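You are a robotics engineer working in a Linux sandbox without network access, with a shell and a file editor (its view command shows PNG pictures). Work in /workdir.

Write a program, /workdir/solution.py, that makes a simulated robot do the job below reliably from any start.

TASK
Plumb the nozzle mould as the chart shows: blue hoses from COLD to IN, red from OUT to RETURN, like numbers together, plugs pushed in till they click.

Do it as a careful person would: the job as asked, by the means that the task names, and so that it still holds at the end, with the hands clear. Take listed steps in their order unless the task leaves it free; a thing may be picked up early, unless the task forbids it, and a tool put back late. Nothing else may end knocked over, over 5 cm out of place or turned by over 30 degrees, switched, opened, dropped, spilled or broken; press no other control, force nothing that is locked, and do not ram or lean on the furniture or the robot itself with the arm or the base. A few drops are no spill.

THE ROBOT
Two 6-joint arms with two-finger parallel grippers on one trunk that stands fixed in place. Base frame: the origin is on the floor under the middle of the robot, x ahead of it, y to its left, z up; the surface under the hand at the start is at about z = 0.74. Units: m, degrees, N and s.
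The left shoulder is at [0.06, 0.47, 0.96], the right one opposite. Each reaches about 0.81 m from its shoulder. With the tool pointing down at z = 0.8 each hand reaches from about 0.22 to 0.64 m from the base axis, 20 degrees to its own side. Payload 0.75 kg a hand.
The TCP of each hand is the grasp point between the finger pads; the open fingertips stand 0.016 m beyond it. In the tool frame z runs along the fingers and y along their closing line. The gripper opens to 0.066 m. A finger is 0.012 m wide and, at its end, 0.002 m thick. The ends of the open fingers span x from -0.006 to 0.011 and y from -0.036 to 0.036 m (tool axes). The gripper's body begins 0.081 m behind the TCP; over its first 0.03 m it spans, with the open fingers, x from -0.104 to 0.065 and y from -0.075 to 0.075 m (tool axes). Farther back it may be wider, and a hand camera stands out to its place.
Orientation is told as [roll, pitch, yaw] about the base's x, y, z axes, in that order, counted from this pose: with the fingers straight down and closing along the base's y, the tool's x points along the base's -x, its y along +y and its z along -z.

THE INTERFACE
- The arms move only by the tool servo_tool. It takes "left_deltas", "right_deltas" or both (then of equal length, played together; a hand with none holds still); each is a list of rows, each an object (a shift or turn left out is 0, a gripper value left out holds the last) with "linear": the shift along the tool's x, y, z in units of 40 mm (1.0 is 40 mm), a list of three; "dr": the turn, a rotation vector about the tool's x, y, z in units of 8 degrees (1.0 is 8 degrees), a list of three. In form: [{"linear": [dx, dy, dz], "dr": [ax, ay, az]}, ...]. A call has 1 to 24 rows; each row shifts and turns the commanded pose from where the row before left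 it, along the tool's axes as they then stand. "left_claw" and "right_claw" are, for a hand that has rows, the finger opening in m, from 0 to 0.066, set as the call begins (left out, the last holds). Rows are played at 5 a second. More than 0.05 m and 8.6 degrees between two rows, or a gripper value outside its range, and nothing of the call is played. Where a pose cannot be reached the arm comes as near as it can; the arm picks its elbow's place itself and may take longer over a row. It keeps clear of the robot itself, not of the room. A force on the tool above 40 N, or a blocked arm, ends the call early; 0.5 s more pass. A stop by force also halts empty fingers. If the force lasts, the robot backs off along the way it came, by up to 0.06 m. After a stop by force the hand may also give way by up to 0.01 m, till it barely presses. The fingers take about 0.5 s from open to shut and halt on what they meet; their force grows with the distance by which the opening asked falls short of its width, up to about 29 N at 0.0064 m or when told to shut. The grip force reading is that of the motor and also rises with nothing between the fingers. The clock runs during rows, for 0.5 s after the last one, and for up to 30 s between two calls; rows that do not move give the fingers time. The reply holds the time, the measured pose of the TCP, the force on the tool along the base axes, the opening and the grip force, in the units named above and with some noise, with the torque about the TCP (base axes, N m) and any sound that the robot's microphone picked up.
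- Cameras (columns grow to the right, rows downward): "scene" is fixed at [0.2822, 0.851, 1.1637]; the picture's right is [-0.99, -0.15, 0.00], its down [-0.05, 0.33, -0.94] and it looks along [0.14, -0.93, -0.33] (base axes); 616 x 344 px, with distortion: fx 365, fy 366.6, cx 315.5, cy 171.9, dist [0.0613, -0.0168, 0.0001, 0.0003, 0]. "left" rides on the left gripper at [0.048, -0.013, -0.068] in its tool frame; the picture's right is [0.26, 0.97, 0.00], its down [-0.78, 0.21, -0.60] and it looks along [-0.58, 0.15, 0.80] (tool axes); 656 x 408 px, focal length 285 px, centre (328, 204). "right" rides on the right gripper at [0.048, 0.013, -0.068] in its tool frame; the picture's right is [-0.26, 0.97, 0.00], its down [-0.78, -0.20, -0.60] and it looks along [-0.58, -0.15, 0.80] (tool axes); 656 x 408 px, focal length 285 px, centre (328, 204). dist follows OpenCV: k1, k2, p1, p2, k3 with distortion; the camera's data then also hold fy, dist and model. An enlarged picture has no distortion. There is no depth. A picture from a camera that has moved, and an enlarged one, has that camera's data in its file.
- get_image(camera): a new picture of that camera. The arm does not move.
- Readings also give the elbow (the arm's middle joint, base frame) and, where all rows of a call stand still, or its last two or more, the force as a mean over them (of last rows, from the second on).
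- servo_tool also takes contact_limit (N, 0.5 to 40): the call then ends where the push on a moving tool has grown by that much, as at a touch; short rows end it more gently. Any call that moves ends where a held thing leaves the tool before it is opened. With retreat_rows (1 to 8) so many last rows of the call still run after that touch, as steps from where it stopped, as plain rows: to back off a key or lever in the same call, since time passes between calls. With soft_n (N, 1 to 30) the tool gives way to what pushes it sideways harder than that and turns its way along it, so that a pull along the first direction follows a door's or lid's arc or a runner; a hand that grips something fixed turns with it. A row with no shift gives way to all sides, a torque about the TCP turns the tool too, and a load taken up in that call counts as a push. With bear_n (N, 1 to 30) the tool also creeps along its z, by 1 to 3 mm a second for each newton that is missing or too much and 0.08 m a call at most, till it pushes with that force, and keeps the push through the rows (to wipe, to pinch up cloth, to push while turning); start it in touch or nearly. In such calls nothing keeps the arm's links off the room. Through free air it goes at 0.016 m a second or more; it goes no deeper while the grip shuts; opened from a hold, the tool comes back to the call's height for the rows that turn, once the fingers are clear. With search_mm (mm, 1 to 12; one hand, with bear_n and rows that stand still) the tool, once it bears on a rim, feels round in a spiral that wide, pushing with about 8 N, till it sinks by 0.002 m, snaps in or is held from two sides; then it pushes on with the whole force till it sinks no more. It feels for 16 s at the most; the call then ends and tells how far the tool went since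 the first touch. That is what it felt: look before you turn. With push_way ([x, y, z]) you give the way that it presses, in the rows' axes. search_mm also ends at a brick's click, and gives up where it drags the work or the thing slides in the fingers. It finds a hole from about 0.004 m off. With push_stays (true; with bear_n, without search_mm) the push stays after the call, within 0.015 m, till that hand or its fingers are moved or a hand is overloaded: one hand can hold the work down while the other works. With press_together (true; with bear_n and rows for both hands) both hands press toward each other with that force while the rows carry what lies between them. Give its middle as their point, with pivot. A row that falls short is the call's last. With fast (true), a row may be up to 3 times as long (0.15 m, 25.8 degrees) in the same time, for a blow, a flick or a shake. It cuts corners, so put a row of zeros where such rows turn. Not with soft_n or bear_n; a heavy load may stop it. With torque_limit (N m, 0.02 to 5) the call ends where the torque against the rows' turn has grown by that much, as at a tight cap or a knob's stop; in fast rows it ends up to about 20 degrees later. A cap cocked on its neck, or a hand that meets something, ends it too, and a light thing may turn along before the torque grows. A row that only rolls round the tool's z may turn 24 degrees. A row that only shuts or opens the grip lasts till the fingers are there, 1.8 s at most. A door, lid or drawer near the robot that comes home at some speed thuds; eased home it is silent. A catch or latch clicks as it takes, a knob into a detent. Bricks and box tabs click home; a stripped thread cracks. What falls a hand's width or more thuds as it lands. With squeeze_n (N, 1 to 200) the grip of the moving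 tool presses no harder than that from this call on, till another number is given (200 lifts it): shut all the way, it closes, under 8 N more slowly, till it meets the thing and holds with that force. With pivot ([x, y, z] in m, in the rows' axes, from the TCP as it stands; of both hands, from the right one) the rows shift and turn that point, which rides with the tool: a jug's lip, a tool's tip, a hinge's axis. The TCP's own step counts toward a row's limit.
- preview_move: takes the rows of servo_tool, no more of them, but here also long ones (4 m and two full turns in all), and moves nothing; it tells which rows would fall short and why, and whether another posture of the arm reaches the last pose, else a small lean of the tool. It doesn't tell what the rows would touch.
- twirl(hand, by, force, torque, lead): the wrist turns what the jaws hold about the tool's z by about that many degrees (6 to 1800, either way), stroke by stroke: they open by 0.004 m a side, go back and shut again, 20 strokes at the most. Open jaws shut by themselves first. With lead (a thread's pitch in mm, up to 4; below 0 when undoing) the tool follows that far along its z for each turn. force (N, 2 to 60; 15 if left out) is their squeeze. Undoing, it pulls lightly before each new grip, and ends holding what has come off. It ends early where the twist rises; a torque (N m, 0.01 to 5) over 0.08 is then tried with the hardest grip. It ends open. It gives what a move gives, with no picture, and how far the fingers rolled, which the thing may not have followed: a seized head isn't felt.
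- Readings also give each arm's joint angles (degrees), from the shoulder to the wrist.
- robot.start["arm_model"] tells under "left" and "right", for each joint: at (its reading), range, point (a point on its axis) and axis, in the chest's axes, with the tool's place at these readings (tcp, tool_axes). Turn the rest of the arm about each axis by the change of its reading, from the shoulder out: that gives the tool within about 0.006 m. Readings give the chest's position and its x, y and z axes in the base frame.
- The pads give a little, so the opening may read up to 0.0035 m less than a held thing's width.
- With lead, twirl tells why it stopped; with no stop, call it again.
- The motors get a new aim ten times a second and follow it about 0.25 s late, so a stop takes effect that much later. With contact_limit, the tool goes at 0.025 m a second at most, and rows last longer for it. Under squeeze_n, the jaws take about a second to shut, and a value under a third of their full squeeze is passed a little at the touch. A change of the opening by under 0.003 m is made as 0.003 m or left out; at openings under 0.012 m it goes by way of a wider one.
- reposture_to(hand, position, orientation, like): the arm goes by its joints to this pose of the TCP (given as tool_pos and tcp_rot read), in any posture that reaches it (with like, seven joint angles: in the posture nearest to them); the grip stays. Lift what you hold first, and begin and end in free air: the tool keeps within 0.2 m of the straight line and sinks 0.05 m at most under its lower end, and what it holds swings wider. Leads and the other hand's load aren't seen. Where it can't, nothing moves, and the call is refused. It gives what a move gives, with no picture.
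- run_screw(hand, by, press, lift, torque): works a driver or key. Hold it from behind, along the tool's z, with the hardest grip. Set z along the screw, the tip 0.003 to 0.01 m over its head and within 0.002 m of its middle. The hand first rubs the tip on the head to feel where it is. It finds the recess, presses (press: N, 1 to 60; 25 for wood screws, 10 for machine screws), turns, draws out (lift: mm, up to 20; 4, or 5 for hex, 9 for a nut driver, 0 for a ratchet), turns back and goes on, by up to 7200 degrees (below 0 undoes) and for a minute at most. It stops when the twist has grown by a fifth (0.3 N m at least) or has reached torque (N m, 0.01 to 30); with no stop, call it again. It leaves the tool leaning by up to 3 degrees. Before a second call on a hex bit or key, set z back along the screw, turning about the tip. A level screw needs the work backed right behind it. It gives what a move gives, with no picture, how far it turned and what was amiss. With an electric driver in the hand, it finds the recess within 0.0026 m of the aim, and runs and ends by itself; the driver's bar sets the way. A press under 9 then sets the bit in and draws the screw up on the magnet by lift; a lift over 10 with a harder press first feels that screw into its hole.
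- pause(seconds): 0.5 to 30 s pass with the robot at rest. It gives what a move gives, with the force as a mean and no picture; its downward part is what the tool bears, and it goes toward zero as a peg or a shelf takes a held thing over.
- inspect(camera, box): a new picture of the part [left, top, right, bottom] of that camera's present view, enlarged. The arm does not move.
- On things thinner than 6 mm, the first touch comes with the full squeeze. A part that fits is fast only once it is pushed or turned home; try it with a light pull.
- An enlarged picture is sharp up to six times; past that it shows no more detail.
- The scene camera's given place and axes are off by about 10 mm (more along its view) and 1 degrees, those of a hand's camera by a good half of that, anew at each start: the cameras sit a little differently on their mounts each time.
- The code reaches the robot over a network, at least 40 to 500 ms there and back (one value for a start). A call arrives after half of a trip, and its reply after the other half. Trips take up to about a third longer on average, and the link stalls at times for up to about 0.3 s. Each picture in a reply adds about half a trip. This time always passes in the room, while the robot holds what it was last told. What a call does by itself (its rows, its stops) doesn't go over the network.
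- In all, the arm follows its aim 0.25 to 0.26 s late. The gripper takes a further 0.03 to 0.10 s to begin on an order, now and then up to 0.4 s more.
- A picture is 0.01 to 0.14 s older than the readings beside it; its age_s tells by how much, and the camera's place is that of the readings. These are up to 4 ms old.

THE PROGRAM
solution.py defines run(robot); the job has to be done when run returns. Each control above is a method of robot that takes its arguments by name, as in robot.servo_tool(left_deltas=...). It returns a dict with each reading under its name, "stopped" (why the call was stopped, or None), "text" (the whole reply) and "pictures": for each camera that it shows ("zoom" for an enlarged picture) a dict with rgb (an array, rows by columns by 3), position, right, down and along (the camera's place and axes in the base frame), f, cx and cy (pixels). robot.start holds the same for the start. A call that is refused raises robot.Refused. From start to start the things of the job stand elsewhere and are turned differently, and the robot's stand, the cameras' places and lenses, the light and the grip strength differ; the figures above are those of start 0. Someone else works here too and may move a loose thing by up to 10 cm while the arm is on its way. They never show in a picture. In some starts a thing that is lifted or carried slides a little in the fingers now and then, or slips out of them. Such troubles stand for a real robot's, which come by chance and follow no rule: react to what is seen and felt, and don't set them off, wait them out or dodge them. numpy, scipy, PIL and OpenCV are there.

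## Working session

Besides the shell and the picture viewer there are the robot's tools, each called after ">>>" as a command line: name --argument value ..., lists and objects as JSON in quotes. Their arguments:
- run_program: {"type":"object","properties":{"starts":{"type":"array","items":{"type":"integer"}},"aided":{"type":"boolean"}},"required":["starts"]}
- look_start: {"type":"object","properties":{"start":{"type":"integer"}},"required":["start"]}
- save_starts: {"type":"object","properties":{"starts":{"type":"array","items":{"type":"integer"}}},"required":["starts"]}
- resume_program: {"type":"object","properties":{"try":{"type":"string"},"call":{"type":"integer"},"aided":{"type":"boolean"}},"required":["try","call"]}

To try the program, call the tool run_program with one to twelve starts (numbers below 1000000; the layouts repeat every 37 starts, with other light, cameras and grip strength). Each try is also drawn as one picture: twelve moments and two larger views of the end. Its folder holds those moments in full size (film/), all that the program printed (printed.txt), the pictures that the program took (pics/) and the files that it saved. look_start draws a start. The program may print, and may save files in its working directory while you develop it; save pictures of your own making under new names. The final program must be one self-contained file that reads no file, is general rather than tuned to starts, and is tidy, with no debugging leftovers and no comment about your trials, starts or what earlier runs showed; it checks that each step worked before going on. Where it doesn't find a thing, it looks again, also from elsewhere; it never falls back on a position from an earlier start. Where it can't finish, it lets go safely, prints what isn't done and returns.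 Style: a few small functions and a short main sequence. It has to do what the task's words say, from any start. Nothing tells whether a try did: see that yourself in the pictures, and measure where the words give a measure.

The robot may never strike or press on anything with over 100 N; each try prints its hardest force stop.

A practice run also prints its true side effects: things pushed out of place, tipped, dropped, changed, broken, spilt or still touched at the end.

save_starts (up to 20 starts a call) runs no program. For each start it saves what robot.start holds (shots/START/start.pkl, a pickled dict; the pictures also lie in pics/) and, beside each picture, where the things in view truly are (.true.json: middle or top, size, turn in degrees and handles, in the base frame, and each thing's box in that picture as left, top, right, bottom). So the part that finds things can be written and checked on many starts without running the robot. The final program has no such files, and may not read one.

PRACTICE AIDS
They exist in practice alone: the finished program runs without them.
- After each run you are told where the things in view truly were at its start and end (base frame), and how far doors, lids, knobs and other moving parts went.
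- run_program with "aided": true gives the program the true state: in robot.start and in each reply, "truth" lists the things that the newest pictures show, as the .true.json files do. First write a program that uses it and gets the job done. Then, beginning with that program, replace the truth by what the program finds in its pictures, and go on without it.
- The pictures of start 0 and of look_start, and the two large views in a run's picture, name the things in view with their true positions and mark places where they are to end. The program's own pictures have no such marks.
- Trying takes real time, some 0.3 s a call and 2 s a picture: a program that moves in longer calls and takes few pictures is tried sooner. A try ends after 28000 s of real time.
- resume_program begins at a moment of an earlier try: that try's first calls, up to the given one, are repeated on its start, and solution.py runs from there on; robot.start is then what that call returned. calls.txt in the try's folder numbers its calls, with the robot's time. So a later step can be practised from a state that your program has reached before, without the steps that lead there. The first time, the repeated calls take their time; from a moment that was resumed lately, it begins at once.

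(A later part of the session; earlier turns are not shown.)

```bash
cd /workdir; cat src/a_arm.py src/b_view.py
```

```text
"""Plumbs the nozzle mould: blue hoses from COLD n to IN n, red ones from OUT n to RETURN n.

The arms first view the sockets from several sides, which tells where these are and how the arms and their
cameras differ from the readings. Then each plug is found, grasped, lined up by sight and pushed till it clicks.
Lengths are in metres, in the base frame unless said otherwise.
"""
import contextlib
import copy
import functools
import itertools

import cv2
import numpy as np
from scipy.spatial.distance import cdist
from scipy.spatial.transform import Rotation

# ---------------------------------------------------------------- Geometry

UP = np.array([0.0, 0.0, 1.0])
FINGERS_DOWN = np.diag([-1.0, 1.0, -1.0])
TABLE, TABLE_COLOUR = 0.74, np.array([1.0, 0.985, 0.935])


def unit(v):
    return v / np.linalg.norm(v, axis=-1, keepdims=True)


def turn(w):
    return cv2.Rodrigues(np.asarray(w, float))[0]


def rotvec(R):
    return Rotation.from_matrix(R).as_rotvec()


def heading(yaw, rise=0.0):
    return np.array([np.cos(yaw) * np.cos(rise), np.sin(yaw) * np.cos(rise), np.sin(rise)])


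def angle_about(axis, u, v):
    return np.arctan2(axis @ np.cross(u, v), u @ v - (u @ axis) * (v @ axis))


def attitude(axis, pitch, roll=0.0):
    """Tool axes for holding a rod along axis, leaning back by pitch and sideways by roll (degrees)."""
    side = unit(np.cross(UP, axis))
    level = np.column_stack([axis, side, np.cross(axis, side)])
    return level @ Rotation.from_euler("XY", [roll, -pitch], degrees=True).as_matrix() @ FINGERS_DOWN


def fit(misses, guess, spread, start=None, rounds=6):
    """Robust least squares: makes misses(x), given in units of their usual size, small near guess."""
    x = np.array(guess if start is None else start, float)
    for _ in range(rounds):
        r = misses(x)
        J = np.array([misses(x + 1e-4 * step) - r for step in np.diag(spread)]).T / 1e-4
        weights = 1 / (1 + (r / max(1.5, 2 * np.median(np.abs(r)))) ** 2)
        slope = J.T @ (weights * r) + (x - guess) / spread
        x -= spread * np.linalg.solve(J.T * weights @ J + np.eye(len(x)), slope)
    return x


# ---------------------------------------------------------------- The arms

JOINTS = [0, 1, 3, 4, 5, 6]                                     # the third of the seven readings is no joint
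STIFFNESS = np.array([75.0, 265.0, 260.0, 65.0, 175.0, 30.0])   # N m / rad
SLACK = np.radians([0.7, 1.0, 0.6, 0.6, 0.4, 0.7])              # how far friction lets each joint trail
SAG = np.radians([0.0, -0.3, -0.7, 0.0, 0.2, 0.0])              # the lag when reaching forward or down
OPEN, CLEAR, AJAR, SHUT = 0.066, 0.034, 0.022, 0.0              # finger openings


class OutOfReach(Exception):
    """No joint angles give the pose that was asked for."""


class Arm:
    """One arm, addressed by its true pose: the readings plus the errors that Station.calibrate finds."""

    def __init__(self, robot, hand):
        self.robot, self.hand, self.reply = robot, hand, robot.start
        model = robot.start["arm_model"][hand]
        chest, origin = np.array(robot.start["chest axes"]).T, np.array(robot.start["chest position"])
        self.limits = np.radians(np.array(model["range"])[JOINTS])
        self.points = np.array(model["point"])[JOINTS] @ chest.T + origin
        self.axes = unit(np.array(model["axis"])[JOINTS] @ chest.T)
        self.tcp = chest @ model["tcp"] + origin
        self.tool = Rotation.from_matrix(chest @ np.array(model["tool_axes"]).T).as_matrix()
        self.tcp, self.tool, self.points, self.axes = self.chain(-np.radians(np.array(model["at"])[JOINTS]))
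        self.side = np.sign(self.points[0, 1])
        self.errors = np.zeros(12)          # joint offsets, camera shift, camera turn
        self.drag = np.zeros(6)             # the way each joint trailed in the last glide
        self.sounds, self.whole_view = [], None
        self.assume(self.joints())
        pixels = robot.start["pictures"][hand]["rgb"].reshape(-1, 3)
        table = np.median(pixels[pixels.min(1) > np.percentile(pixels.min(1), 70)], axis=0)
        self.white = (table / table[0] / TABLE_COLOUR).astype(np.float32)

    def chain(self, q):
        """TCP, tool axes, and a point and the axis of each joint at the angles q."""
        R, t, points, axes = np.eye(3), np.zeros(3), [], []
        for point, axis, angle in zip(self.points, self.axes, q):
            points.append(R @ point + t)
            axes.append(R @ axis)
            R = R @ turn(axis * angle)
            t = points[-1] - R @ point
        return R @ self.tcp + t, R @ self.tool, np.array(points), np.array(axes)

    def jacobian(self, q):
        p, _, points, axes = self.chain(q)
        return np.vstack([np.cross(axes, p - points).T, axes.T])

    def solve(self, p, R):
        """Joint angles for a pose, with the elbow up; None out of reach."""
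        shoulder, elbow, wrist = self.points[[1, 2, 4]]
        goal = p + R @ self.tool.T @ (wrist - self.tcp) - shoulder
        upper, fore = elbow - shoulder, wrist - elbow
        a, b = np.linalg.norm(upper), np.linalg.norm(fore)
        bend = (goal @ goal - a * a - b * b) / (2 * a * b)
        if abs(bend) > 0.995:
            return None
        q1 = angle_about(self.axes[0], np.cross(self.axes[1], UP), goal)
        q3 = np.arccos(bend) - angle_about(self.axes[2], upper, fore)
        swing, fold = turn(self.axes[0] * q1), turn(self.axes[2] * q3)
        q2 = angle_about(self.axes[1], upper + fold @ fore, swing.T @ goal)
        rest = (swing @ turn(self.axes[1] * q2) @ fold).T @ R @ self.tool.T
        frame = np.column_stack([self.axes[3], self.axes[4], np.cross(self.axes[3], self.axes[4])])
        m = frame.T @ rest @ frame
        q4, q5, q6 = np.arctan2(m[1, 0], -m[2, 0]), np.arccos(np.clip(m[0, 0], -1, 1)), np.arctan2(m[0, 1], m[0, 2])
        return self.polish(np.array([q1, q2, q3, q4, q5, q6]), p, R)

    def polish(self, q, p, R):
        """Corrects angles that nearly give a pose."""
        for _ in range(2):
            at, axes = self.chain(q)[:2]
            J = self.jacobian(q)
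            q = q + np.linalg.solve(J.T @ J + 1e-5 * np.eye(6), J.T @ np.r_[p - at, rotvec(R @ axes.T)])
        return q

    def aim(self, p, R):
        """The motors' angles for a true pose."""
        q = self.solve(p, R)
        if q is None:
            raise OutOfReach
        return q - self.errors[:6]

    def ease(self, p, R):
        """Degrees to spare at a pose before a joint's limit, a straight elbow or a straight wrist."""
        q = self.solve(p, R)
        if q is None:
            return -90.0
        spare = np.degrees(np.r_[q - self.limits[:, 0], self.limits[:, 1] - q, q[2], q[4]])
        return (spare - np.r_[np.zeros(12), 20, 8]).min()

    def joints(self):
        """The motors' angles, sharpened by the finer reading of the tool's pose."""
        q = np.radians(np.array(self.reply[self.hand + "_joint angles"])[JOINTS])
        R = Rotation.from_euler("xyz", self.reply[self.hand + "_tcp_rot"], degrees=True).as_matrix()
        return self.polish(q, np.array(self.reply[self.hand + "_tool_pos"]), R @ FINGERS_DOWN)

    def pose(self):
        return self.chain(self.joints() + self.errors[:6])[:2]

    def width(self):
        return self.reply[self.hand + "_grip_width"]

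    def assume(self, q):
        """Takes these angles as the command that the next rows start from."""
        self.command, self.order = q, self.chain(q)[:2]

    def sync(self):
        """Makes the robot's commanded pose the one that is kept here, a little higher if it may not stay."""
        p, R = self.chain(self.joints())[:2]
        orientation = Rotation.from_matrix(R @ FINGERS_DOWN).as_euler("xyz", degrees=True).tolist()
        for goal in p, p + 0.02 * UP, p + [0.02, 0, 0.05]:
            with contextlib.suppress(self.robot.Refused):
                self.reply = self.robot.reposture_to(hand=self.hand, position=goal.tolist(), orientation=orientation,
                                                     like=self.reply[self.hand + "_joint angles"])
                self.assume(self.polish(self.joints(), goal, R))
                return
        self.assume(self.joints())

    def rows(self, path, longest=1.0):
        """Rows from the present command through the sets of motor angles in path, and the pose that they end in."""
        rows, (p, R) = [], self.order
        for p1, R1 in (self.chain(q)[:2] for q in path):
            parts = int(max(np.linalg.norm(p1 - p) / 0.04, np.linalg.norm(rotvec(R.T @ R1)) / 0.14) / longest) + 1
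            for left in range(parts, 0, -1):
                # The robot rounds each row to 0.1 mm and 0.01 degrees; the next row makes up for it.
                shift, twist = (R.T @ (p1 - p) / left).round(4), np.degrees(rotvec(R.T @ R1) / left).round(2)
                rows.append({"linear": (shift / 0.04).tolist(), "dr": (twist / 8).tolist()})
                p, R = p + R @ shift, R @ turn(np.radians(twist))
        return rows, (p, R)

    def play(self, path, claw=None):
        """Commands the sets of motor angles in path; False if the arm was stopped or fell short."""
        rows, end = self.rows(path)
        options = {} if claw is None else {self.hand + "_claw": claw}
        for i in range(0, len(rows), 24):
            self.reply = self.robot.servo_tool(**{self.hand + "_deltas": rows[i:i + 24]}, **options)
            self.sounds.append(str(self.reply.get("heard", "")))
            if self.reply["stopped"]:
                self.assume(self.joints())
                return False
            if "out of reach" in self.reply["text"]:
                self.sync()
                return False
        self.command, self.order = path[-1], end
        return True

    def line(self, q0, q1, step):
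        """Angles that take the TCP straight from q0 to q1 while the wrist's joints turn evenly."""
        (p0, R0), (p1, R1) = self.chain(q0)[:2], self.chain(q1)[:2]
        n = int(max(np.linalg.norm(p1 - p0) / step, np.abs(q1 - q0).max() / 0.12,
                    np.linalg.norm(rotvec(R0.T @ R1)) / 0.1)) + 1
        path = []
        for share in np.arange(1, n + 1) / n:
            q = q0 + share * (q1 - q0)
            for _ in range(3):
                J = self.jacobian(q)[:3, :3]
                miss = p0 + share * (p1 - p0) - self.chain(q)[0]
                q[:3] += np.linalg.solve(J.T @ J + 1e-4 * np.eye(3), J.T @ miss)
            path.append(q)
        return path

    def route(self, poses, step):
        """Motor angles that lead through true poses (position, tool axes); None if one is out of reach."""
        path = [self.command]
        for q in (self.solve(*pose) for pose in poses):
            if q is None:
                return None
            path += self.line(path[-1], q - self.errors[:6], step)
        return path[1:]

    def go(self, *poses, step=0.035, claw=None):
        """Moves through true poses; False if it did not get there."""
        path = self.route(poses, step)
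        return bool(path) and self.play(path, claw)

    def can_go(self, *poses):
        path = self.route(poses, 0.035)
        if not path:
            return False
        rows = self.rows(path[::-len(path) // 24][::-1], longest=100)[0]
        return "short" not in self.robot.preview_move(**{self.hand + "_deltas": rows})["text"]

    def glide(self, p, R, way, lag=None):
        """Backs off and eases up to a pose along way, so that each joint trails by an amount that repeats.

        Leads the command by lag, and gives a better value for it."""
        goal, trust = self.aim(p, R), 0.4
        rates = np.linalg.solve(self.jacobian(goal), np.r_[way, 0, 0, 0])
        if lag is None:
            self.drag, lag, trust = np.sign(rates) * SLACK, SAG, 0.0
        back = 0.012 * rates + 2.2 * self.drag
        self.play(self.line(self.command, goal + lag - back, 0.02)
                  + [goal + lag - share ** 2 * back for share in np.linspace(1, 0, 11)])
        return trust * lag + (1 - trust) * (self.command - self.joints())

    def slide(self, p, R, lag, step=0.004):
        """Goes on from a glide, along the same way."""
        return self.play(self.line(self.command, self.aim(p, R) + lag, step))

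    def grip(self, opening):
        return self.play([self.command] * 3, claw=opening)

    def park(self):
        """Moves up and aside, clear of the work and of the other arm."""
        rest = np.array([0.34, 0.48 * self.side, 1.06])
        if np.linalg.norm(self.pose()[0] - rest) > 0.03:
            self.go((rest, attitude(heading(0), 5)))


# ---------------------------------------------------------------- The hands' cameras

LENS, SIGHT = np.array([0.048, 0.0, -0.068]), np.array([-0.58, 0.0, 0.815])     # in the tool's axes


class View:
    """A hand camera's picture, as maps of how blue, red and brassy each pixel is."""

    def __init__(self, arm, box=None):
        robot = arm.robot
        reply = robot.get_image(camera=arm.hand) if box is None else robot.inspect(camera=arm.hand, box=box)
        picture = next(iter(reply["pictures"].values()))
        self.arm, self.q = arm, arm.joints()
        p, R = arm.chain(self.q)[:2]
        axes = Rotation.from_matrix(np.column_stack([picture[k] for k in ("right", "down", "along")]))
        self.mount = R.T @ (picture["position"] - p), R.T @ axes.as_matrix()
        self.f, self.centre = picture["f"], np.array([picture["cx"], picture["cy"]]) - 0.5
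        self.size = np.array(picture["rgb"].shape[1::-1])
        rgb = cv2.GaussianBlur(picture["rgb"] / arm.white, (0, 0), 0.7)
        (r, g, b), light = cv2.split(rgb), rgb.max(2)
        colours = {"blue": np.minimum(b - r, 2 * (b - g)), "red": np.minimum(r - g, r - 2 * g + b),
                   "brass": np.minimum(r, g) - b}
        self.maps = {name: colour.clip(0) / (light + 25) for name, colour in colours.items()}
        self.maps.update(rgb=rgb, light=light, tone=np.log(rgb + 15))
        self.place(arm.errors)

    def place(self, errors):
        """Works out where the camera truly was."""
        p, R = self.arm.chain(self.q + errors[:6])[:2]
        self.origin, self.axes = p + R @ (self.mount[0] + errors[6:9]), R @ turn(errors[9:]) @ self.mount[1]

    def pixel(self, points):
        local = (points - self.origin) @ self.axes
        return local[..., :2] / np.maximum(local[..., 2:], 1e-3) * self.f + self.centre

    def point(self, pixel, height):
        """Where the line of sight through a pixel comes down to a height."""
        ray = self.axes @ np.r_[(pixel - self.centre) / self.f, 1.0]
        return self.origin + ray * (height - self.origin[2]) / min(ray[2], -1e-3)

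    def sample(self, name, pixels):
        """A map's values at pixels; nan outside the picture."""
        image, count = self.maps[name], pixels.size // 2
        places = np.resize(np.float32(pixels), (count // 256 + 1, 256, 2))
        values = cv2.remap(np.float32(image), places, None, cv2.INTER_LINEAR, borderValue=[np.nan] * 4)
        return values.reshape(-1, *image.shape[2:])[:count].reshape(pixels.shape[:-1] + image.shape[2:])

    def across(self, outline):
        """The pixels of an outline's points, and the way out across it at each."""
        _, points, outward, tangents = outline
        pixels = self.pixel(points)
        ways = unit(self.pixel(points + 1e-4 * tangents) - pixels)[:, ::-1] * [1, -1]
        return pixels, ways * np.sign(((self.pixel(points + 1e-4 * outward) - pixels) * ways).sum(1, keepdims=True))

    def contrast(self, names, pixels, steps):
        """How clear an edge, of any kind or of the named colour, lies between a step before each pixel and beyond."""
        inner, outer = pixels - steps, pixels + steps
        contrast = np.tanh(np.linalg.norm(self.sample("tone", inner) - self.sample("tone", outer), axis=-1) / 0.5)
        for name in set(names) - {"any"}:
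            own = names == name
            drop = self.sample(name, inner[..., own, :]) - self.sample(name, outer[..., own, :])
            contrast[..., own] += np.tanh(drop.clip(0) / 0.25)
        return np.nan_to_num(contrast)

    def edges(self, outline, reach):
        """For each point of an outline: the nearest edge of its kind, the way across it, and whether there is one."""
        pixels, ways = self.across(outline)
        reach, blur = reach * self.f / np.linalg.norm(outline[1][0] - self.origin) + 1, 1.5 + self.f / 1200
        steps = np.arange(-2 * int(reach), 2 * int(reach) + 1)[:, None] / 2
        contrast = self.contrast(outline[0], pixels + steps[..., None] * ways, blur * ways)
        best = np.argmax(contrast * (1 - 0.3 * np.abs(steps) / reach), axis=0)
        pixels = pixels + steps[best] * ways
        lines = pixels + np.linspace(-1.4, 1.4, 11)[:, None, None] * blur * ways
        colours = np.nan_to_num(self.sample("rgb", lines))
        colours -= colours[-1]
        inside = ((colours * colours[0]).sum(2) / ((colours[0] ** 2).sum(1) + 1)).clip(0, 1).mean(0)
        return pixels + 3 * blur * (inside[:, None] - 0.5) * ways, ways, contrast[best, np.arange(len(best))] > 0.3

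    def rings(self):
        """The middles of the whole brass rings."""
        outlines, tree = cv2.findContours(np.uint8(self.maps["brass"] > 0.2), cv2.RETR_CCOMP, cv2.CHAIN_APPROX_NONE)
        for i, outline in enumerate(outlines):
            inner, parent = cv2.moments(outline), tree[0, i, 3]
            if parent >= 0 and inner["m00"] > 4:
                outer = cv2.moments(outlines[parent])
                a, b = (np.array([m["m10"], m["m01"]]) / m["m00"] for m in (outer, inner))
                if inner["m00"] > 0.08 * outer["m00"] and np.linalg.norm(a - b) < 0.06 * outer["m00"] ** 0.5:
                    yield a


def fit_outline(views, outline, guess, spread, reaches, start=None):
    """Moves outline(x, view) onto the edges in the views; gives x and the share of it that the best view confirms.

    An outline is a list of colours, points, outward ways and tangents."""
    def misses(x):
        return [((view.pixel(outline(x, view)[1]) - edge) * across).sum(1)[ok] / (0.6 + view.f / 1000)
                for view, (edge, across, ok) in zip(views, found)]

    x = np.array(guess if start is None else start, float)
    for reach in reaches:
        found = [view.edges(outline(x, view), reach) for view in views]
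        if not any(ok.any() for _, _, ok in found):
            return x, 0.0
        x = fit(lambda x: np.concatenate(misses(x)), guess, spread, x, 2)
    return x, max(np.sum(np.abs(miss) < 1.5) for miss in misses(x)) / len(found[0][2])


def look_at(arm, target, distance, yaw, pitch, roll=0):
    """Aims the hand's camera at target through the open fingers, leaning as the arm's reach requires."""
    leans = sorted(itertools.product(range(-20, 41, 10), range(-40, 41, 10)), key=lambda lean: np.hypot(*lean))
    for back, aside in leans:
        R = attitude(heading(yaw), pitch + back, roll + aside)
        p = target - R @ (LENS + distance * SIGHT)
        if p[2] > TABLE + 0.09 and arm.ease(p, R) > 8:
            return arm.go((p, R))
    return False


def zoom(arm, target, width):
    """An enlarged view, so many pixels wide, round the place where the hand's camera should see target."""
    arm.whole_view = arm.whole_view or View(arm)
    whole = copy.copy(arm.whole_view)
    whole.q = arm.joints()
    whole.place(arm.errors)
    half = whole.size * width / whole.size[0] / 2
    middle = np.clip(whole.pixel(target), half, whole.size - half)
    return View(arm, np.r_[middle - half, middle + half].round().astype(int).tolist())
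```

```bash
cd /workdir; cat src/c_station.py
```

```text
# ---------------------------------------------------------------- The mould and the two blocks

ROWS = ["COLD", "IN", "OUT", "RETURN"]                      # three sockets each, numbered from left to right
COLD, IN, OUT, RETURN = range(4)
COLOURS = ["blue", "blue", "red", "red"]                    # of each row's labels and hoses
ROW_PLACES = np.array([0.315, 0.0675, -0.0675, -0.315])     # to the left of the mould's middle
SPACING, SOCKET_Z, HEXAGON = 0.045, TABLE + 0.05, 0.0115
# Boxes round a row's middle: inwards, to the left and upwards.
BLOCK = [(0, 0.045), (-0.073, 0.073), (-0.05, 0.06)]
FLANGE = [(-0.004, 0.05), (-0.093, 0.093), (-0.05, -0.034)]
MOULD = [(0, 0.13), (-0.087, 0.087), (-0.05, 0.085)]
LABELS = [(0, 0.001), (-0.07, 0.07), (-0.015, 0.035)]
# Views of a row: distance, yaw, pitch and roll.
TOUR = [(0.3, 0, 0, 0), (0.26, 35, 10, 25), (0.25, 0, 25, 0), (0.26, -35, 10, -25), (0.3, 0, 30, 30), (0.3, 0, 30, -30)]


def partner(socket):
    """The socket that the chart joins to this one; a socket is a row and a place in it."""
    return [IN, COLD, RETURN, OUT][socket[0]], socket[1]


class Station:
    """The rows of sockets, each with a middle and a heading, fitted together with the arms' errors."""

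    def __init__(self, arms):
        self.arms, self.sightings, self.rows = arms, [], None
        self.filled = {}            # for each socket with a plug in it, whether that has clicked

    def middle(self):
        return self.rows[[IN, OUT], :3].mean(0)

    def frame(self, row):
        """The ways inwards, to the left and upwards."""
        yaw = self.rows[row, 3]
        return np.array([heading(yaw), heading(yaw + np.pi / 2), UP])

    def sockets(self, row):
        return self.rows[row, :3] + np.outer([1, 0, -1], SPACING * self.frame(row)[1])

    def place(self, socket):
        return self.sockets(socket[0])[socket[1]]

    def arc(self, socket):
        """Points on the near half of a hose that hangs from this socket towards its partner."""
        t = np.linspace(0, 0.5, 50)[:, None]
        mouth, out = self.place(socket), -self.frame(socket[0])[0]
        span = self.place(partner(socket)) - mouth
        bow = 0.032 * out + t * (1 - t) * (0.45 * out - 0.12 * UP) + t * t * (3 - 2 * t) * span
        return mouth + np.vstack([np.arange(0, 0.032, 0.004)[:, None] * out, bow])

    def faces(self):
        """The corners of the coloured parts: the two blocks and the mould's labels."""
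        for row, box in enumerate([BLOCK, LABELS, LABELS, BLOCK]):
            yield self.rows[row, :3] + np.array(list(itertools.product(*box))) @ self.frame(row)

    def clearance(self, points):
        """How far the nearest of some points is from the blocks and the mould."""
        gaps = []
        for row, boxes in enumerate([[BLOCK, FLANGE], [MOULD], [MOULD], [BLOCK, FLANGE]]):
            local = (points - self.rows[row, :3]) @ self.frame(row).T
            gaps += [np.maximum(box[:, 0] - local, local - box[:, 1]).max(1).min() for box in np.array(boxes)]
        return min(gaps)

    def refine(self, view, socket):
        """Where a close view puts a socket, and the share of its hexagon's edge that was found."""
        angles = np.radians(np.arange(7) * 60)
        corners = HEXAGON * np.column_stack([0 * angles, np.sin(angles), np.cos(angles)]) @ self.frame(socket[0])
        sides = [("brass", a + share * (b - a), a + b, b - a)
                 for a, b in zip(corners, corners[1:]) for share in (0.25, 0.5, 0.75)]
        names, points, outward, tangents = map(np.array, zip(*sides))
        return fit_outline([view], lambda x, view: (names, x + points, unit(outward), unit(tangents)),
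                           self.place(socket), np.array([0.0007, 0.002, 0.002]), (0.003, 0.001))

    def sight(self, view):
        """Keeps each row that the view shows whole; the colour under a socket or of its label tells the row."""
        patch = np.array([[0, y, z] for y in np.linspace(-0.012, 0.012, 9) for z in (-0.003, 0, 0.003)])
        found = [[] for _ in ROWS]
        for pixel in view.rings():
            p = view.point(pixel, SOCKET_Z)
            for row, height in (COLD, -0.02), (RETURN, -0.02), (IN, 0.023), (OUT, 0.023):
                if np.mean(view.sample(COLOURS[row], view.pixel(p + patch + height * UP)) > 0.25) > 0.3:
                    found[row].append((p, pixel))
                    break
        for row, rings in enumerate(found):
            if len(rings) == 3:
                points, pixels = map(np.array, zip(*sorted(rings, key=lambda ring: -ring[0][1])))
                if np.allclose(np.linalg.norm(np.diff(points, axis=0), axis=1), SPACING, rtol=0.25):
                    self.sightings.append((view, row, pixels))
        view.maps.clear()

    def calibrate(self):
        """Fits rows, joint offsets and camera mounts to all sightings; gives the usual miss in radians."""
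        def misses(x):
            errors, middle, yaw, shifts = x[:24].reshape(2, 12), x[24:27], x[27], x[28:].reshape(3, 4)
            self.rows = np.column_stack([middle + np.outer(ROW_PLACES, heading(yaw + np.pi / 2)), np.full(4, yaw)])
            self.rows += shifts[[0, 1, 1, 2]]
            for arm, own in zip(self.arms, errors):
                arm.errors = own.copy()
            for view in {view for view, _, _ in self.sightings}:
                view.place(view.arm.errors)
            return np.ravel([(view.pixel(self.sockets(row)) - seen) / view.f for view, row, seen in self.sightings])

        middles = [view.point(seen[1], SOCKET_Z) - [0, ROW_PLACES[row], 0] for view, row, seen in self.sightings]
        guess = np.r_[np.zeros(24), np.median(middles, axis=0), np.zeros(13)]
        spread = np.r_[([0.015, 0.008, 0.008, 0.05, 0.03, 0.04] + [0.006] * 3 + [0.008] * 3) * 2,
                       0.1, 0.1, 0.001, 0.1, [0.001, 0.001, 0.0002, 0.004] * 3]
        x = fit(lambda x: misses(x) / 0.002, guess, spread)
        return np.median(np.abs(misses(x)))

    def survey(self, height):
        """Finds the rows from a height, then has each arm view its own two from several sides; False if in doubt."""
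        self.sightings.clear()
        for y, arm in itertools.product((0.2, 0.32, 0.08, 0.44), self.arms):
            if not self.sightings:
                arm.go((np.array([0.28, y * arm.side, height]), attitude(heading(0), 10)))
                self.sight(View(arm, [128, 80, 528, 330]))
                arm.park()
        if not self.sightings:
            return False
        for arm, rows in zip(self.arms, [(COLD, IN), (RETURN, OUT)]):
            for row in rows:
                self.calibrate()
                for distance, yaw, pitch, roll in TOUR:
                    if look_at(arm, self.rows[row, :3], distance, self.rows[row, 3] + np.radians(yaw), pitch, roll):
                        self.sight(View(arm, [168, 104, 488, 303]))
            arm.park()
        return self.calibrate() < 0.002
```

```bash
cd /workdir; cat src/d_hoses.py
```

```text
# ---------------------------------------------------------------- Plugs and hoses

# A plug along its axis, from its middle: brass nose, coloured body, steel ferrule, then the hose.
TIP, FRONT, REAR, NECK = 0.019, 0.005, -0.019, -0.027
NOSE_R, BODY_R, FERRULE_R, HOSE_R = 0.0039, 0.0079, 0.0056, 0.0045
HOSE_LENGTH, LINKS, STITCH = 0.356, 28, 0.004       # a hose is traced in links and kept as points a stitch apart
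SLANTS = [(0.0, 0, -10), (0.04, 25, 5), (-0.08, -25, -20)]      # for views of the table: shift, yaw and pitch


def plug_outline(middle, axis, colour, view):
    """The edges of a plug as the view sees them."""
    eye = view.origin - middle
    near = unit(eye - (eye @ axis) * axis)
    side, parts = np.cross(axis, near), []
    flanks = [("brass", NOSE_R, (0.013, TIP - 0.0015)), (colour, BODY_R, (REAR + 0.002, FRONT - 0.001))]
    for (name, radius, ends), sign in itertools.product(flanks, (1, -1)):
        out = unit(sign * side + near * radius / (eye @ near))
        parts += [(name, middle + s * axis + radius * out, out, axis) for s in np.linspace(*ends, 7)]
    rims = [("brass", NOSE_R, TIP - 0.001, 1), (colour, BODY_R, FRONT - 0.0003, 1),
            (colour, FERRULE_R, REAR, -1), ("any", FERRULE_R, NECK, 1)]
    if view.f / np.linalg.norm(eye) > 3000:
        rims += [("any", BODY_R, REAR + 0.0012, -1), ("any", BODY_R - 0.0009, REAR, -1)]
    for (name, radius, s, way), angle in itertools.product(rims, np.linspace(-1.2, 1.2, 11)):
        half = -1 if s > 0 and eye @ axis > s else 1
        out = half * np.cos(angle) * near + np.sin(angle) * side
        parts.append((name, middle + s * axis + radius * out, way * axis, np.cross(axis, out)))
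    return [np.array(column) for column in zip(*parts)]


class Plug:
    """A hose's end: where its middle is, where its nose points, and the socket that it is in."""

    def __init__(self, colour, middle, axis, socket=None, hidden=False):
        self.colour, self.middle, self.axis, self.socket, self.hidden = colour, middle, axis, socket, hidden

    def explains(self, view, spot):
        """Whether a spot in a view is this plug's nose."""
        nose = self.middle + 0.012 * self.axis
        return np.linalg.norm(view.point(spot, nose[2]) - nose) < 0.008

    def refine(self, views):
        """Fits the plug to its edges in views from afar; gives the share of them that were found."""
        guess = np.r_[self.middle, np.arctan2(self.axis[1], self.axis[0]), np.arcsin(self.axis[2])]
        x, share = fit_outline(views, lambda x, view: plug_outline(x[:3], heading(*x[3:]), self.colour, view),
                               guess, np.array([0.003, 0.003, 0.0004, 0.1, 0.04]), (0.003, 0.002, 0.001))
        self.middle, self.axis = x[:3], heading(*x[3:])
        return share

    def locate(self, view, spread, held=False):
        """Finds the plug in a close view; gives the share of its edges that were found.

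        spread tells how far it may be off: along, across and up, in yaw and in pitch."""
        middle, axis, spread = self.middle, self.axis, np.array(spread)
        tool = view.arm.chain(view.q + view.arm.errors[:6])[1]
        side = unit(tool[:, 1] - (tool[:, 1] @ axis) * axis)
        frame = np.array([axis, side, np.cross(axis, side)])
        outline = plug_outline(middle, axis, self.colour, view)
        shown = (outline[1] - middle) @ side * np.sign(view.mount[0][1]) < (0.006 if held else np.inf)
        names, points = outline[0][shown], outline[1][shown] - middle
        ways = view.across(outline)[1][shown] * view.f / np.linalg.norm(view.origin - middle)

        def moved(x):
            return middle + x[..., :3] @ frame, Rotation.from_rotvec(x[..., 3:] @ [frame[2], -side]).as_matrix()

        def shape(x, view):
            at, turned = moved(x)
            return [column[shown] for column in plug_outline(at, turned @ axis, self.colour, view)]

        random, best, stride = np.random.default_rng(0), np.zeros((1, 5)), spread
        for blur in 0.0014, 0.0008, 0.0005, 0.0003:
            x = best[random.integers(len(best), size=5000)] + random.normal(size=(5000, 5)) * stride
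            middles, turns = moved(x)
            pixels = view.pixel(middles[:, None] + points @ turns.transpose(0, 2, 1))
            best = x[np.argsort(((x / spread) ** 2).sum(1) / 2 - view.contrast(names, pixels, blur * ways).sum(1))[:60]]
            stride = np.minimum(spread / 2, blur * np.array([1, 0.5, 0.7, 25, 35]))
        x, share = fit_outline([view], shape, np.zeros(5), spread, (0.0004, 0.0003), best[0])
        self.middle, self.axis = moved(x)[0], moved(x)[1] @ axis
        return share


class Hose:
    """An unfinished hose: the plug that goes in next, the other one, and the course from tip to tip.

    doubt is a cost for how unsure it is that the two belong together."""

    def __init__(self, plug, far, course, doubt, under):
        self.plug, self.far, self.doubt, self.under = plug, far, doubt, under
        course = np.vstack([plug.middle + TIP * plug.axis, course, far.middle + TIP * far.axis])
        run = np.r_[0, np.cumsum(np.linalg.norm(np.diff(course, axis=0), axis=1))]
        self.course = np.column_stack([np.interp(np.arange(0, run[-1], STITCH), run, column) for column in course.T])


def pairings(ends, costs):
    """All ways to pair ends up, with their costs; an end that stays single is paired with itself."""
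    if not ends:
        yield 0.0, []
    for other in ends:
        for cost, pairs in pairings([end for end in ends[1:] if end != other], costs):
            yield cost + costs[ends[0], other], [(ends[0], other), *pairs]


class Scan:
    """Views of the table from above, and what they show of one colour's hoses."""

    def __init__(self, views, colour, station):
        self.views, self.colour, self.other = views, colour, "red" if colour == "blue" else "blue"
        for view in views:
            coloured = view.maps[colour] > 0.25
            dark = view.maps["light"] < 0.42 * np.percentile(view.maps["light"], 85)
            hidden = np.uint8(dark & ~coloured & (view.maps["brass"] < 0.2))
            hidden = cv2.morphologyEx(hidden, cv2.MORPH_OPEN, np.ones((11, 11)))
            hidden = cv2.dilate(hidden | (view.maps[self.other] > 0.3), np.ones((5, 5)))
            for corners in station.faces():
                cv2.fillConvexPoly(hidden, cv2.convexHull(np.int32(view.pixel(corners).clip(-2000, 2000))), 1)
            inside, outside = (cv2.distanceTransform(np.uint8(m), cv2.DIST_L2, 5) for m in (coloured, ~coloured))
            view.maps["depth"] = np.where(hidden, np.nan, cv2.GaussianBlur(inside - outside, (0, 0), 0.7))
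            view.maps["seen"] = np.where(hidden, np.nan, 1.0)

    def likeness(self, middles, axes):
        """How well the views agree with a plug at each of these poses, up to 1 for one that lies flat."""
        marks = [("brass", 1, 3, [(s, 0, NOSE_R / 2) for s in (0.011, 0.014, 0.017)]),
                 (self.colour, 1, 3, [(s, t, 0.004) for s in (-0.015, -0.007, 0.002) for t in (-0.005, 0, 0.005)]),
                 (self.colour, 0, 1, [(-0.0225, 0, FERRULE_R)]),
                 (self.colour, 1, 1, [(s, 0, 0.002) for s in (-0.031, -0.037)]),
                 (self.colour, 0, 1, [(s, t, 0) for s in (-0.007, 0.014) for t in (-0.011, 0.011)])]
        frames = np.stack([axes, unit(np.cross(UP, axes)), np.broadcast_to(UP, axes.shape)], axis=1)
        score = 0
        for name, wanted, weight, points in marks:
            pixels = [(view, view.pixel(middles[:, None] + np.array(points) @ frames)) for view in self.views]
            values = np.array([view.sample(name, at) * view.sample("seen", at) for view, at in pixels])
            agree = 1 - np.abs(np.clip((values - 0.1) / 0.2, 0, 1) - wanted)
            score += weight * ((np.nansum(agree, 0) + 0.02) / (np.isfinite(agree).sum(0) + 0.1)).mean(1)
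        lift = np.abs(middles[:, 2] - TABLE - BODY_R)
        return score / 9 - 0.05 * np.tanh(lift / 0.004) - lift - 0.1 * np.abs(axes[:, 2])

    def noses(self):
        """The brassy spots that lie next to the hoses' colour, each with its view."""
        for view in self.views:
            near = cv2.dilate(np.uint8(view.maps[self.colour] > 0.25), np.ones((21, 21)))
            brassy = np.uint8(view.maps["brass"] * view.maps["seen"] > 0.2)
            _, _, stats, spots = cv2.connectedComponentsWithStats(brassy)
            for spot in spots[1:][stats[1:, cv2.CC_STAT_AREA] >= 8]:
                if near[int(spot[1]), int(spot[0])]:
                    yield view, spot

    def guesses(self):
        """Poses that a plug may have whose nose is one of the brassy spots, the likeliest first."""
        poses = [(yaw, rise, height, back) for yaw in np.radians(np.arange(0, 360, 8)) for back in (0.011, 0.014)
                 for height in (0.008, 0.012, 0.017, 0.023, 0.03, 0.038, 0.046) for rise in (-0.25, 0, 0.25, 0.5)
                 if height > 0.007 + 0.028 * rise]
        yaws, rises, heights, backs = np.array(poses).T
        axes, found = heading(yaws, rises).T, []
        for view, spot in self.noses():
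            middles = view.point(spot, TABLE + heights[:, None]) - backs[:, None] * axes
            scores = self.likeness(middles, axes)
            found += [(scores[k], middles[k], axes[k], view, spot) for k in np.argsort(-scores)[:20]]
        return [guess for score, *guess in sorted(found, key=lambda guess: -guess[0]) if score > 0.65]

    def plugs(self):
        """The loose plugs, the surest first."""
        tried, fitted, plugs = [], [], []
        for middle, axis, view, spot in self.guesses():
            if all(np.linalg.norm(np.r_[middle, axis / 60] - other) > 0.008 for other in tried):
                tried.append(np.r_[middle, axis / 60])
                plug = Plug(self.colour, middle, axis)
                share = plug.refine(self.views)
                fitted.append((share + self.likeness(plug.middle[None], plug.axis[None])[0], plug, view, spot))
        for score, plug, view, spot in sorted(fitted, key=lambda entry: -entry[0]):
            known = (other.explains(view, spot) or np.linalg.norm(plug.middle - other.middle) < 0.013 for other in plugs)
            if score > 1.4 and not any(known):
                plugs.append(plug)
        return plugs

    def is_crossed(self, course):
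        """Whether most views show a hose of the other colour on top of some point of a course."""
        values = np.array([view.sample(self.other, view.pixel(course)) for view in self.views])
        return np.any((values > 0.25).sum(0) > 0.6 * (np.isfinite(values).sum(0) + 0.1))

    def absence(self, points):
        """How far the views put each point off a hose's middle line: 0 on it, 1 at its edge."""
        off = np.array([1 - view.sample("depth", view.pixel(points)) / view.f / HOSE_R
                        * ((points - view.origin) @ view.axes[:, 2]) for view in self.views])
        off = np.clip(off, 0, 2) ** 2
        return (np.nansum(off, 0) + 0.02) / (np.isfinite(off).sum(0) + 0.1)

    def follow(self, plug, steps):
        """The likeliest courses of a hose from a plug on: their costs, points and last directions."""
        bends, climbs = (np.radians(a.ravel()) for a in np.meshgrid(np.arange(-24, 25, 3), [-10, -4, 0, 4, 10]))
        paths = (plug.middle + NECK * plug.axis)[None, None]
        yaw, rise = np.array([np.arctan2(-plug.axis[1], -plug.axis[0])]), np.array([np.arcsin(-plug.axis[2])])
        cost, curve = np.zeros(1), np.zeros(1)
        for _ in range(steps):
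            parent = np.repeat(np.arange(len(cost)), len(bends))
            bend, climb = np.tile(bends, len(cost)), np.tile(climbs, len(cost))
            yaw, rise, curve = yaw[parent] + bend, rise[parent] + climb, curve[parent]
            points = paths[parent, -1] + HOSE_LENGTH / LINKS * heading(yaw, rise).T
            lift = points[:, 2] - TABLE - HOSE_R
            cost = cost[parent] + ((bend - curve) / 0.08) ** 2 + (climb / 0.15) ** 2 + 12 * self.absence(points)
            cost += ((lift - lift.clip(0, 0.06)) / 0.003) ** 2 + 20 * lift
            cells = np.round(np.column_stack([points / [0.002, 0.002, 0.004], yaw / 0.08])) @ [1, 1e3, 1e6, 1e9]
            order = np.argsort(cost)[:6000]
            keep = order[np.sort(np.unique(cells[order], return_index=True)[1])[:400]]
            paths = np.concatenate([paths[parent[keep]], points[keep, None]], axis=1)
            cost, yaw, rise, curve = cost[keep], yaw[keep], rise[keep], (0.7 * curve + 0.3 * bend)[keep]
        return cost, paths, heading(yaw, rise).T

    def links(self, plugs):
        """For each two plugs, the cost and the course of the likeliest hose between them."""
        halves, costs, courses = [self.follow(plug, LINKS // 2) for plug in plugs], {}, {}
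        for i, j in itertools.combinations(range(len(plugs)), 2):
            (cost_i, paths_i, ways_i), (cost_j, paths_j, ways_j) = halves[i], halves[j]
            cost = (cost_i[:, None] + cost_j + cdist(paths_i[:, -1], paths_j[:, -1], "sqeuclidean") / 0.003 ** 2
                    + cdist(ways_i, -ways_j, "sqeuclidean") / 0.15 ** 2)
            a, b = np.unravel_index(cost.argmin(), cost.shape)
            costs[i, j] = np.inf if plugs[i].socket and plugs[j].socket else cost[a, b]
            courses[i, j] = np.vstack([paths_i[a], paths_j[b, -2::-1]])
        return costs, courses

    def hoses(self, plugs, count, outward):
        """Joins plugs up to hoses, of which there are count. Of a loose hose, the end that lies outward comes last."""
        costs, courses = self.links(plugs)
        costs.update({(i, i): 45 if len(plugs) < 2 * count else 150 for i in range(len(plugs))})
        ranked = sorted(pairings(list(range(len(plugs))), costs), key=lambda way: way[0])
        note('scan', self.colour, len(plugs), [(round(cost), pairs) for cost, pairs in ranked[:2]])
        note('plugs', [(p.middle, p.axis, p.socket) for p in plugs])
        for i, j in ranked[0][1]:
            a, b, course = plugs[i], plugs[j], courses.get((i, j))
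            if i == j:
                cost, course, way = (part[0] for part in self.follow(a, LINKS))
                b = Plug(self.colour, course[-1] - NECK * way, way, hidden=True)
                if cost > 200 and not a.socket:
                    continue
            if a.socket or (not b.socket and (a.middle - b.middle) @ outward > 0):
                a, b, course = b, a, course[::-1]
            margin = min([cost for cost, pairs in ranked if (i, j) not in pairs], default=np.inf) - ranked[0][0]
            yield Hose(a, b, course, 8 * max(0, 20 - margin) if b.socket else 0, self.is_crossed(course))


def find_hoses(station, row):
    """Traces the unfinished hoses of a row's colour; looks from other sides as well while a plug is missing."""
    colour = COLOURS[row]
    (arm, other), inner, outer = (station.arms, IN, COLD) if colour == "blue" else (station.arms[::-1], OUT, RETURN)
    ahead, outward = station.frame(inner)[0], station.frame(inner)[1] * arm.side
    count = sum((outer, number) not in station.filled for number in range(3))
    seated = [Plug(colour, station.place(socket) - FRONT * ahead, ahead, socket) for socket in station.filled
              if socket[0] == inner and partner(socket) not in station.filled]
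    other.park()
    arm.grip(OPEN)
    views = []
    for shift, yaw, pitch in SLANTS:
        for aside in -0.02, 0.1, 0.22, 0.34, 0.46:
            target = station.middle() - 0.13 * ahead - 0.045 * UP + (aside + shift) * outward
            if look_at(arm, target, 0.42, station.rows[inner, 3] + np.radians(yaw), pitch):
                views.append(zoom(arm, target - 0.03 * ahead, 410))
        scan = Scan(views, colour, station)
        hoses = list(scan.hoses((seated + scan.plugs())[:8], count, outward))
        if sum(not (hose.plug.hidden or hose.far.hidden) for hose in hoses) >= count:
            break
    return hoses
```

```bash
cd /workdir; cat src/e_hand.py
```

```text
# Points on the hand with its fingers ajar, in the tool's axes; the first four are the fingertips.
HAND = np.array([(x, sign * y, z) for x, y, z in [
    (0, 13, 16), (10, 13, 16), (-7, 21, 0), (14, 21, 0), (-16, 30, -20), (-16, 13, -20), (20, 30, -20), (-28, 37, -48),
    (-28, 15, -48), (32, 37, -45), (-22, 76, -74), (-22, 50, -74), (-22, 20, -74), (22, 76, -74), (0, 76, -74),
    (-33, 76, -100), (-33, 30, -100), (-100, 31, -95), (-113, 31, -120), (-62, 31, -112), (60, 22, -70)]
    for sign in (1, -1)]) / 1000
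GRIP_POINT, GRIP_AT = np.array([0, 0, 0.0105]), -0.009      # this point of the tool goes to this place on a plug
HOVER, CARRY_Z = 0.05, TABLE + 0.095
DIP = 0.1           # a level push makes the arm rise, so it is aimed down by this slope
WIGGLE = [(24, -0.2), (24, 0.2), (26, -0.3), (26, 0.3), (26, 0), (28, -0.2), (28, 0.2), (29, 0)]     # force, slope
SINK = 0.0005       # the tip sinks by this much as it slides in
LEAD = 0.072        # a command much farther from the hand than this counts as a blocked arm


def holding(middle, axis, pitch, roll):
    """The tool's pose for holding a plug, with the fingertips at most just touching the table."""
    R = attitude(axis, pitch, roll)
    p = middle + GRIP_AT * axis - R @ GRIP_POINT
    return p + R[:, 2] / R[2, 2] * max(0, TABLE - 0.0015 - (p + HAND[:4] @ R.T)[:, 2].min()), R


def strain(arm, station, p, R):
    """Zero for an easy pose with room to spare, 100 or more for one that will not do."""
    ease, room = arm.ease(p, R), station.clearance(p + HAND @ R.T)
    return max(0, 20 - ease) + 3 * max(0, 10 - ease) + 3000 * max(0, 0.008 - room) + 100 * (ease < 3 or room < 0.002)


def intrusion(p, R, points):
    """How deep the fingers, taken as one wedge, cut into any of these points as they come down to a pose."""
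    x, y, z = np.moveaxis((points[:, None] - p - np.arange(0, 0.06, 0.005)[:, None] * UP) @ R, -1, 0)
    back = 0.016 - z
    return np.min([back, 0.013 + 0.4 * back - np.abs(y), 0.008 + 0.35 * back - np.abs(x - 0.003)], axis=0).max(initial=-1)


def effort(arm, station, p, R, others):
    """Like strain, for reaching down to a pose between the points of other hoses."""
    worst = max(strain(arm, station, p + sway, R) for sway in ([0, 0, 0], [0, 0.011, HOVER], [0, -0.011, HOVER]))
    return worst + 9000 * max(0, intrusion(p, R, others) + 0.006)


def holds(station, plug, socket, others):
    """The arm, pitch and two rolls that could take a plug from where it lies to a socket, each with its cost."""
    axis = station.frame(socket[0])[0]
    seat = station.place(socket) - FRONT * axis
    for arm, pitch in itertools.product(station.arms, (15, 20, 25, 30, 35)):
        askew = np.degrees(np.arccos(unit((seat - arm.points[0]) * [1, 1, 0]) @ axis))
        put, put_roll = min((strain(arm, station, *holding(seat, axis, pitch, roll)) + abs(roll) / 2, roll)
                            for roll in (0, -12, 12, -24, 24))
        for roll in (0, -7, 7, -14, 14) if put < 100 else ():
            take = effort(arm, station, *holding(plug.middle, plug.axis, pitch, roll), others)
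            if take < 100:
                yield take + put + roll ** 2 / 7 + abs(pitch - 24) / 3 + max(0, askew - 35), (arm, pitch, roll, put_roll)


def holds_plug(arm):
    return abs(arm.width() - 0.015) < 0.0025


def grasp(arm, plug):
    """Shuts the fingers on a plug; gives its middle and axis in the tool's axes, or None."""
    arm.grip(0.0)
    p, R = arm.pose()
    note('  grip', arm.width() * 1e3, arm.reply[arm.hand + '_gripper_force'], R.T @ (plug.middle - p) * 1e3)
    if holds_plug(arm):
        return R.T @ (plug.middle - p) * [1, 0, 1], unit(R.T @ plug.axis * [1, 0, 1])


def hover(arm, p, R):
    """Brings the fingers, ajar, over a pose; gives the arm's lag there, or None."""
    if arm.go((p + 0.1 * UP - 0.02 * unit(R[:, 2] * [1, 1, 0]), R), claw=AJAR):
        lag = arm.glide(p + HOVER * UP, R, -UP)
        return None if arm.reply["stopped"] else lag


def descend(arm, p, R, lag):
    """Goes on down to a pose; False if something is in the fingers' way."""
    for _ in range(3):
        lag = arm.glide(p + 0.022 * UP, R, -UP, lag)
        miss = arm.pose()[0] - p - 0.022 * UP
        note('  glide', miss * 1e3, np.degrees(lag))
        if miss[2] > 0.007:
            return False
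        if np.linalg.norm(miss) < 0.0015:
            break
    arm.slide(p, R, lag)
    note('  down', (arm.pose()[0] - p) * 1e3)
    return arm.pose()[0][2] < p[2] + 0.009


def pick(arm, plug, pitch, roll):
    """Looks at a loose plug from close by and, if it still lies there, grasps it."""
    lag, before = hover(arm, *holding(plug.middle, plug.axis, pitch, roll)), plug.middle
    if lag is None:
        return None
    share = plug.locate(zoom(arm, plug.middle, 270), (0.004, 0.004, 0.002, 0.12, 0.04))
    note('hover', round(share, 2), (plug.middle - before) * 1e3, plug.middle * 1e3)
    there = share > 0.45 and np.linalg.norm(plug.middle - before) < 0.012
    if there and descend(arm, *holding(plug.middle, plug.axis, pitch, roll), lag):
        return grasp(arm, plug)


def tug(arm, start, goal):
    """Takes a hose at one pose, lifts it a little and draws it to another."""
    lag = hover(arm, *start)
    if lag is not None and descend(arm, *start, lag):
        arm.grip(0.0)
        note('  pinch', arm.width() * 1e3)
        if 0.004 < arm.width() < 0.012:
            arm.go(*((p + 0.018 * UP, R) for p, R in (start, goal)), step=0.008)


def let_go(arm):
    """Opens the fingers and draws them back, or straight up if there is no room for that."""
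    arm.grip(CLEAR)
    p, R = arm.pose()
    if not arm.go((p - 0.04 * R[:, 2], R), (p - 0.08 * R[:, 2] + 0.04 * UP, R), step=0.015):
        arm.go((arm.pose()[0] + 0.1 * UP, R), step=0.015)
    arm.sync()


class Delivery:
    """A held plug on its way into a socket."""

    def __init__(self, arm, station, plug, held, socket, roll):
        self.arm, self.station, self.plug, self.held, self.socket, self.roll = arm, station, plug, held, socket, roll
        self.axis, self.place = station.frame(socket[0])[0], station.place(socket)
        self.source, self.lag = arm.pose(), SAG

    def presenting(self, depth, offset=0.0):
        """The tool's pose that puts the plug along the socket, with its tip this deep."""
        middle, own = self.held
        R = attitude(self.axis, 0, self.roll) @ attitude(FINGERS_DOWN @ own, 0).T @ FINGERS_DOWN
        return self.place + depth * self.axis + offset - R @ (middle + TIP * own), R

    def tip(self):
        """Where the tip is from the socket's mouth: how deep, to the left and up."""
        p, R = self.arm.pose()
        return self.station.frame(self.socket[0]) @ (p + R @ (self.held[0] + TIP * self.held[1]) - self.place)

    def over(self, p, R):
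        """A pose at carrying height over p, drawn back from the sockets."""
        return np.r_[(p - max(0, (p - self.place) @ self.axis + 0.07) * self.axis)[:2], CARRY_Z], R

    def carry(self):
        """Lifts the plug over the other hoses and brings it in front of the socket."""
        p, R = self.source
        return self.arm.go((p + 0.025 * UP, R), self.over(p, R), self.over(*self.presenting(-0.045)), step=0.02)

    def put_back(self):
        p, R = self.source
        self.arm.go(self.over(*self.arm.pose()), self.over(p, R), (p + 0.03 * UP, R), (p + 0.01 * UP, R), step=0.015)

    def look(self):
        """Sees how the plug sits in the fingers now; gives the view, or None if the plug is not found there."""
        p, R = self.arm.pose()
        plug, view = self.plug, zoom(self.arm, p + R @ (self.held[0] + 0.013 * self.held[1]), 280)
        for scale in 1, 2.5:
            plug.middle, plug.axis = p + R @ self.held[0], R @ self.held[1]
            share = plug.locate(view, (0.003 * scale, 0.0007, 0.0025 * scale, 0.015, 0.12 * scale), held=True)
            now = R.T @ (plug.middle - p), R.T @ plug.axis
            note('look', round(share, 2), (now[0] - self.held[0]) * 1e3, np.degrees(now[1] - self.held[1]))
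            if share > 0.5:
                self.held = now
                return view

    def line_up(self):
        """Looks at the plug and the socket together; False if the plug is not held so that it can go in."""
        arm = self.arm
        p, R = self.presenting(-0.024, (0.004 - 0.03 * self.held[1][2]) * UP)     # low enough to bare the socket
        self.lag = arm.glide(p - 0.007 * arm.side * R[:, 1], R, self.axis)
        view = holds_plug(arm) and self.look()
        if not view:
            return False
        seen, share = self.station.refine(view, self.socket)
        note('socket', round(share, 2), (seen - self.place) * 1e3)
        if share > 0.3:
            self.place = seen + SINK * UP
        note('strain', round(arm.ease(*self.presenting(TIP - FRONT))), round(strain(arm, self.station, *self.presenting(TIP - FRONT))))
        return strain(arm, self.station, *self.presenting(TIP - FRONT)) < 100

    def press(self, force, rows, learn=0.0, slope=0.0):
        """Bends the soft joints so that the tip pushes in with this force, and steers the plug level and straight."""
        arm, q, (depth, aside, _) = self.arm, self.arm.joints(), self.tip()
        left = np.cross(UP, self.axis)
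        astray = arm.aim(*self.presenting(depth, aside * left)) - q
        self.lag = self.lag + learn * astray
        J, lever = arm.jacobian(q), self.place + (depth - 0.004) * self.axis - arm.pose()[0]
        along, across = (J.T @ np.r_[way, np.cross(lever, way)] / STIFFNESS for way in (self.axis + (slope - DIP) * UP, left))
        most = LEAD / np.linalg.norm(J[:3, 0])
        side = (np.clip(force * along[0], -most, most) - force * along[0]) / across[0]
        arm.play(list(np.linspace(arm.command, q + astray + self.lag + force * along + side * across, rows + 1)[1:]))
        note('  push', force, round(side), self.tip() * 1e3, np.degrees(arm.pose()[1] @ self.held[1] - self.axis)[1:], arm.reply[arm.hand + '_ft_force'], arm.sounds[-1], (arm.reply['stopped'] or '')[30:55])

    def enter(self):
        """Brings the tip before the hole until it arrives true, then slides it in; False on a miss."""
        for _ in range(8):
            self.lag = self.arm.glide(*self.presenting(-0.002), self.axis, self.lag)
            note('  glide', self.tip() * 1e3, np.degrees(self.lag))
            if np.linalg.norm(self.tip()[1:]) < 0.0007:
                break
        self.arm.slide(*self.presenting(0.002), self.lag, step=0.0015)
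        note('  enter', self.tip() * 1e3)
        for force in 5, 9:
            self.press(force, 3)
        return self.tip()[0] > 0.0016

    def click(self):
        """Pushes harder step by step, at last with a wiggle, till the plug is heard to snap in; then eases off."""
        lag, sounds = self.lag, self.arm.sounds
        self.place = self.place + self.tip()[2] * UP
        sounds.clear()
        for force, slope in [(force, 0) for force in (12, 14, 16, 18, 20, 21, 22, 23, 24)] + WIGGLE:
            self.press(force, 2, 0.5, slope)
            depth, aside, up = self.tip()
            on_rim, slipping = force >= 20 and depth < 0.005, np.hypot(aside, up) > 0.005 or depth > 0.02
            if "snap" in "".join(sounds) or on_rim or slipping:
                break
        self.arm.play([self.arm.joints()] * 2)
        self.lag = lag
        return "snap" in "".join(sounds)

    def seat(self):
        """Pushes the entered plug home, with a new grip if need be. Gives "home", "loose" or, if it is out, None."""
        for _ in range(3):
            if self.click():
                return "home"
            seen, (depth, aside, up) = self.look(), self.tip()
            note('seat', self.tip() * 1e3)
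            if not seen or depth < 0.004 or np.hypot(aside, up) > 0.003:
                return None
            self.arm.grip(AJAR)
            self.arm.grip(0.0)
            self.look()
        return "loose"

    def finish(self):
        """Gives "home" or "loose" for a plug left in the socket, None for one that was lost or put back."""
        for _ in range(4 * self.carry()):
            if not self.line_up():
                break
            state = self.enter() and self.seat()
            if state:
                return state
            self.arm.slide(*self.presenting(-0.015), self.lag - 1.2 * self.arm.drag)
        if self.arm.width() > 0.004:
            self.put_back()
```

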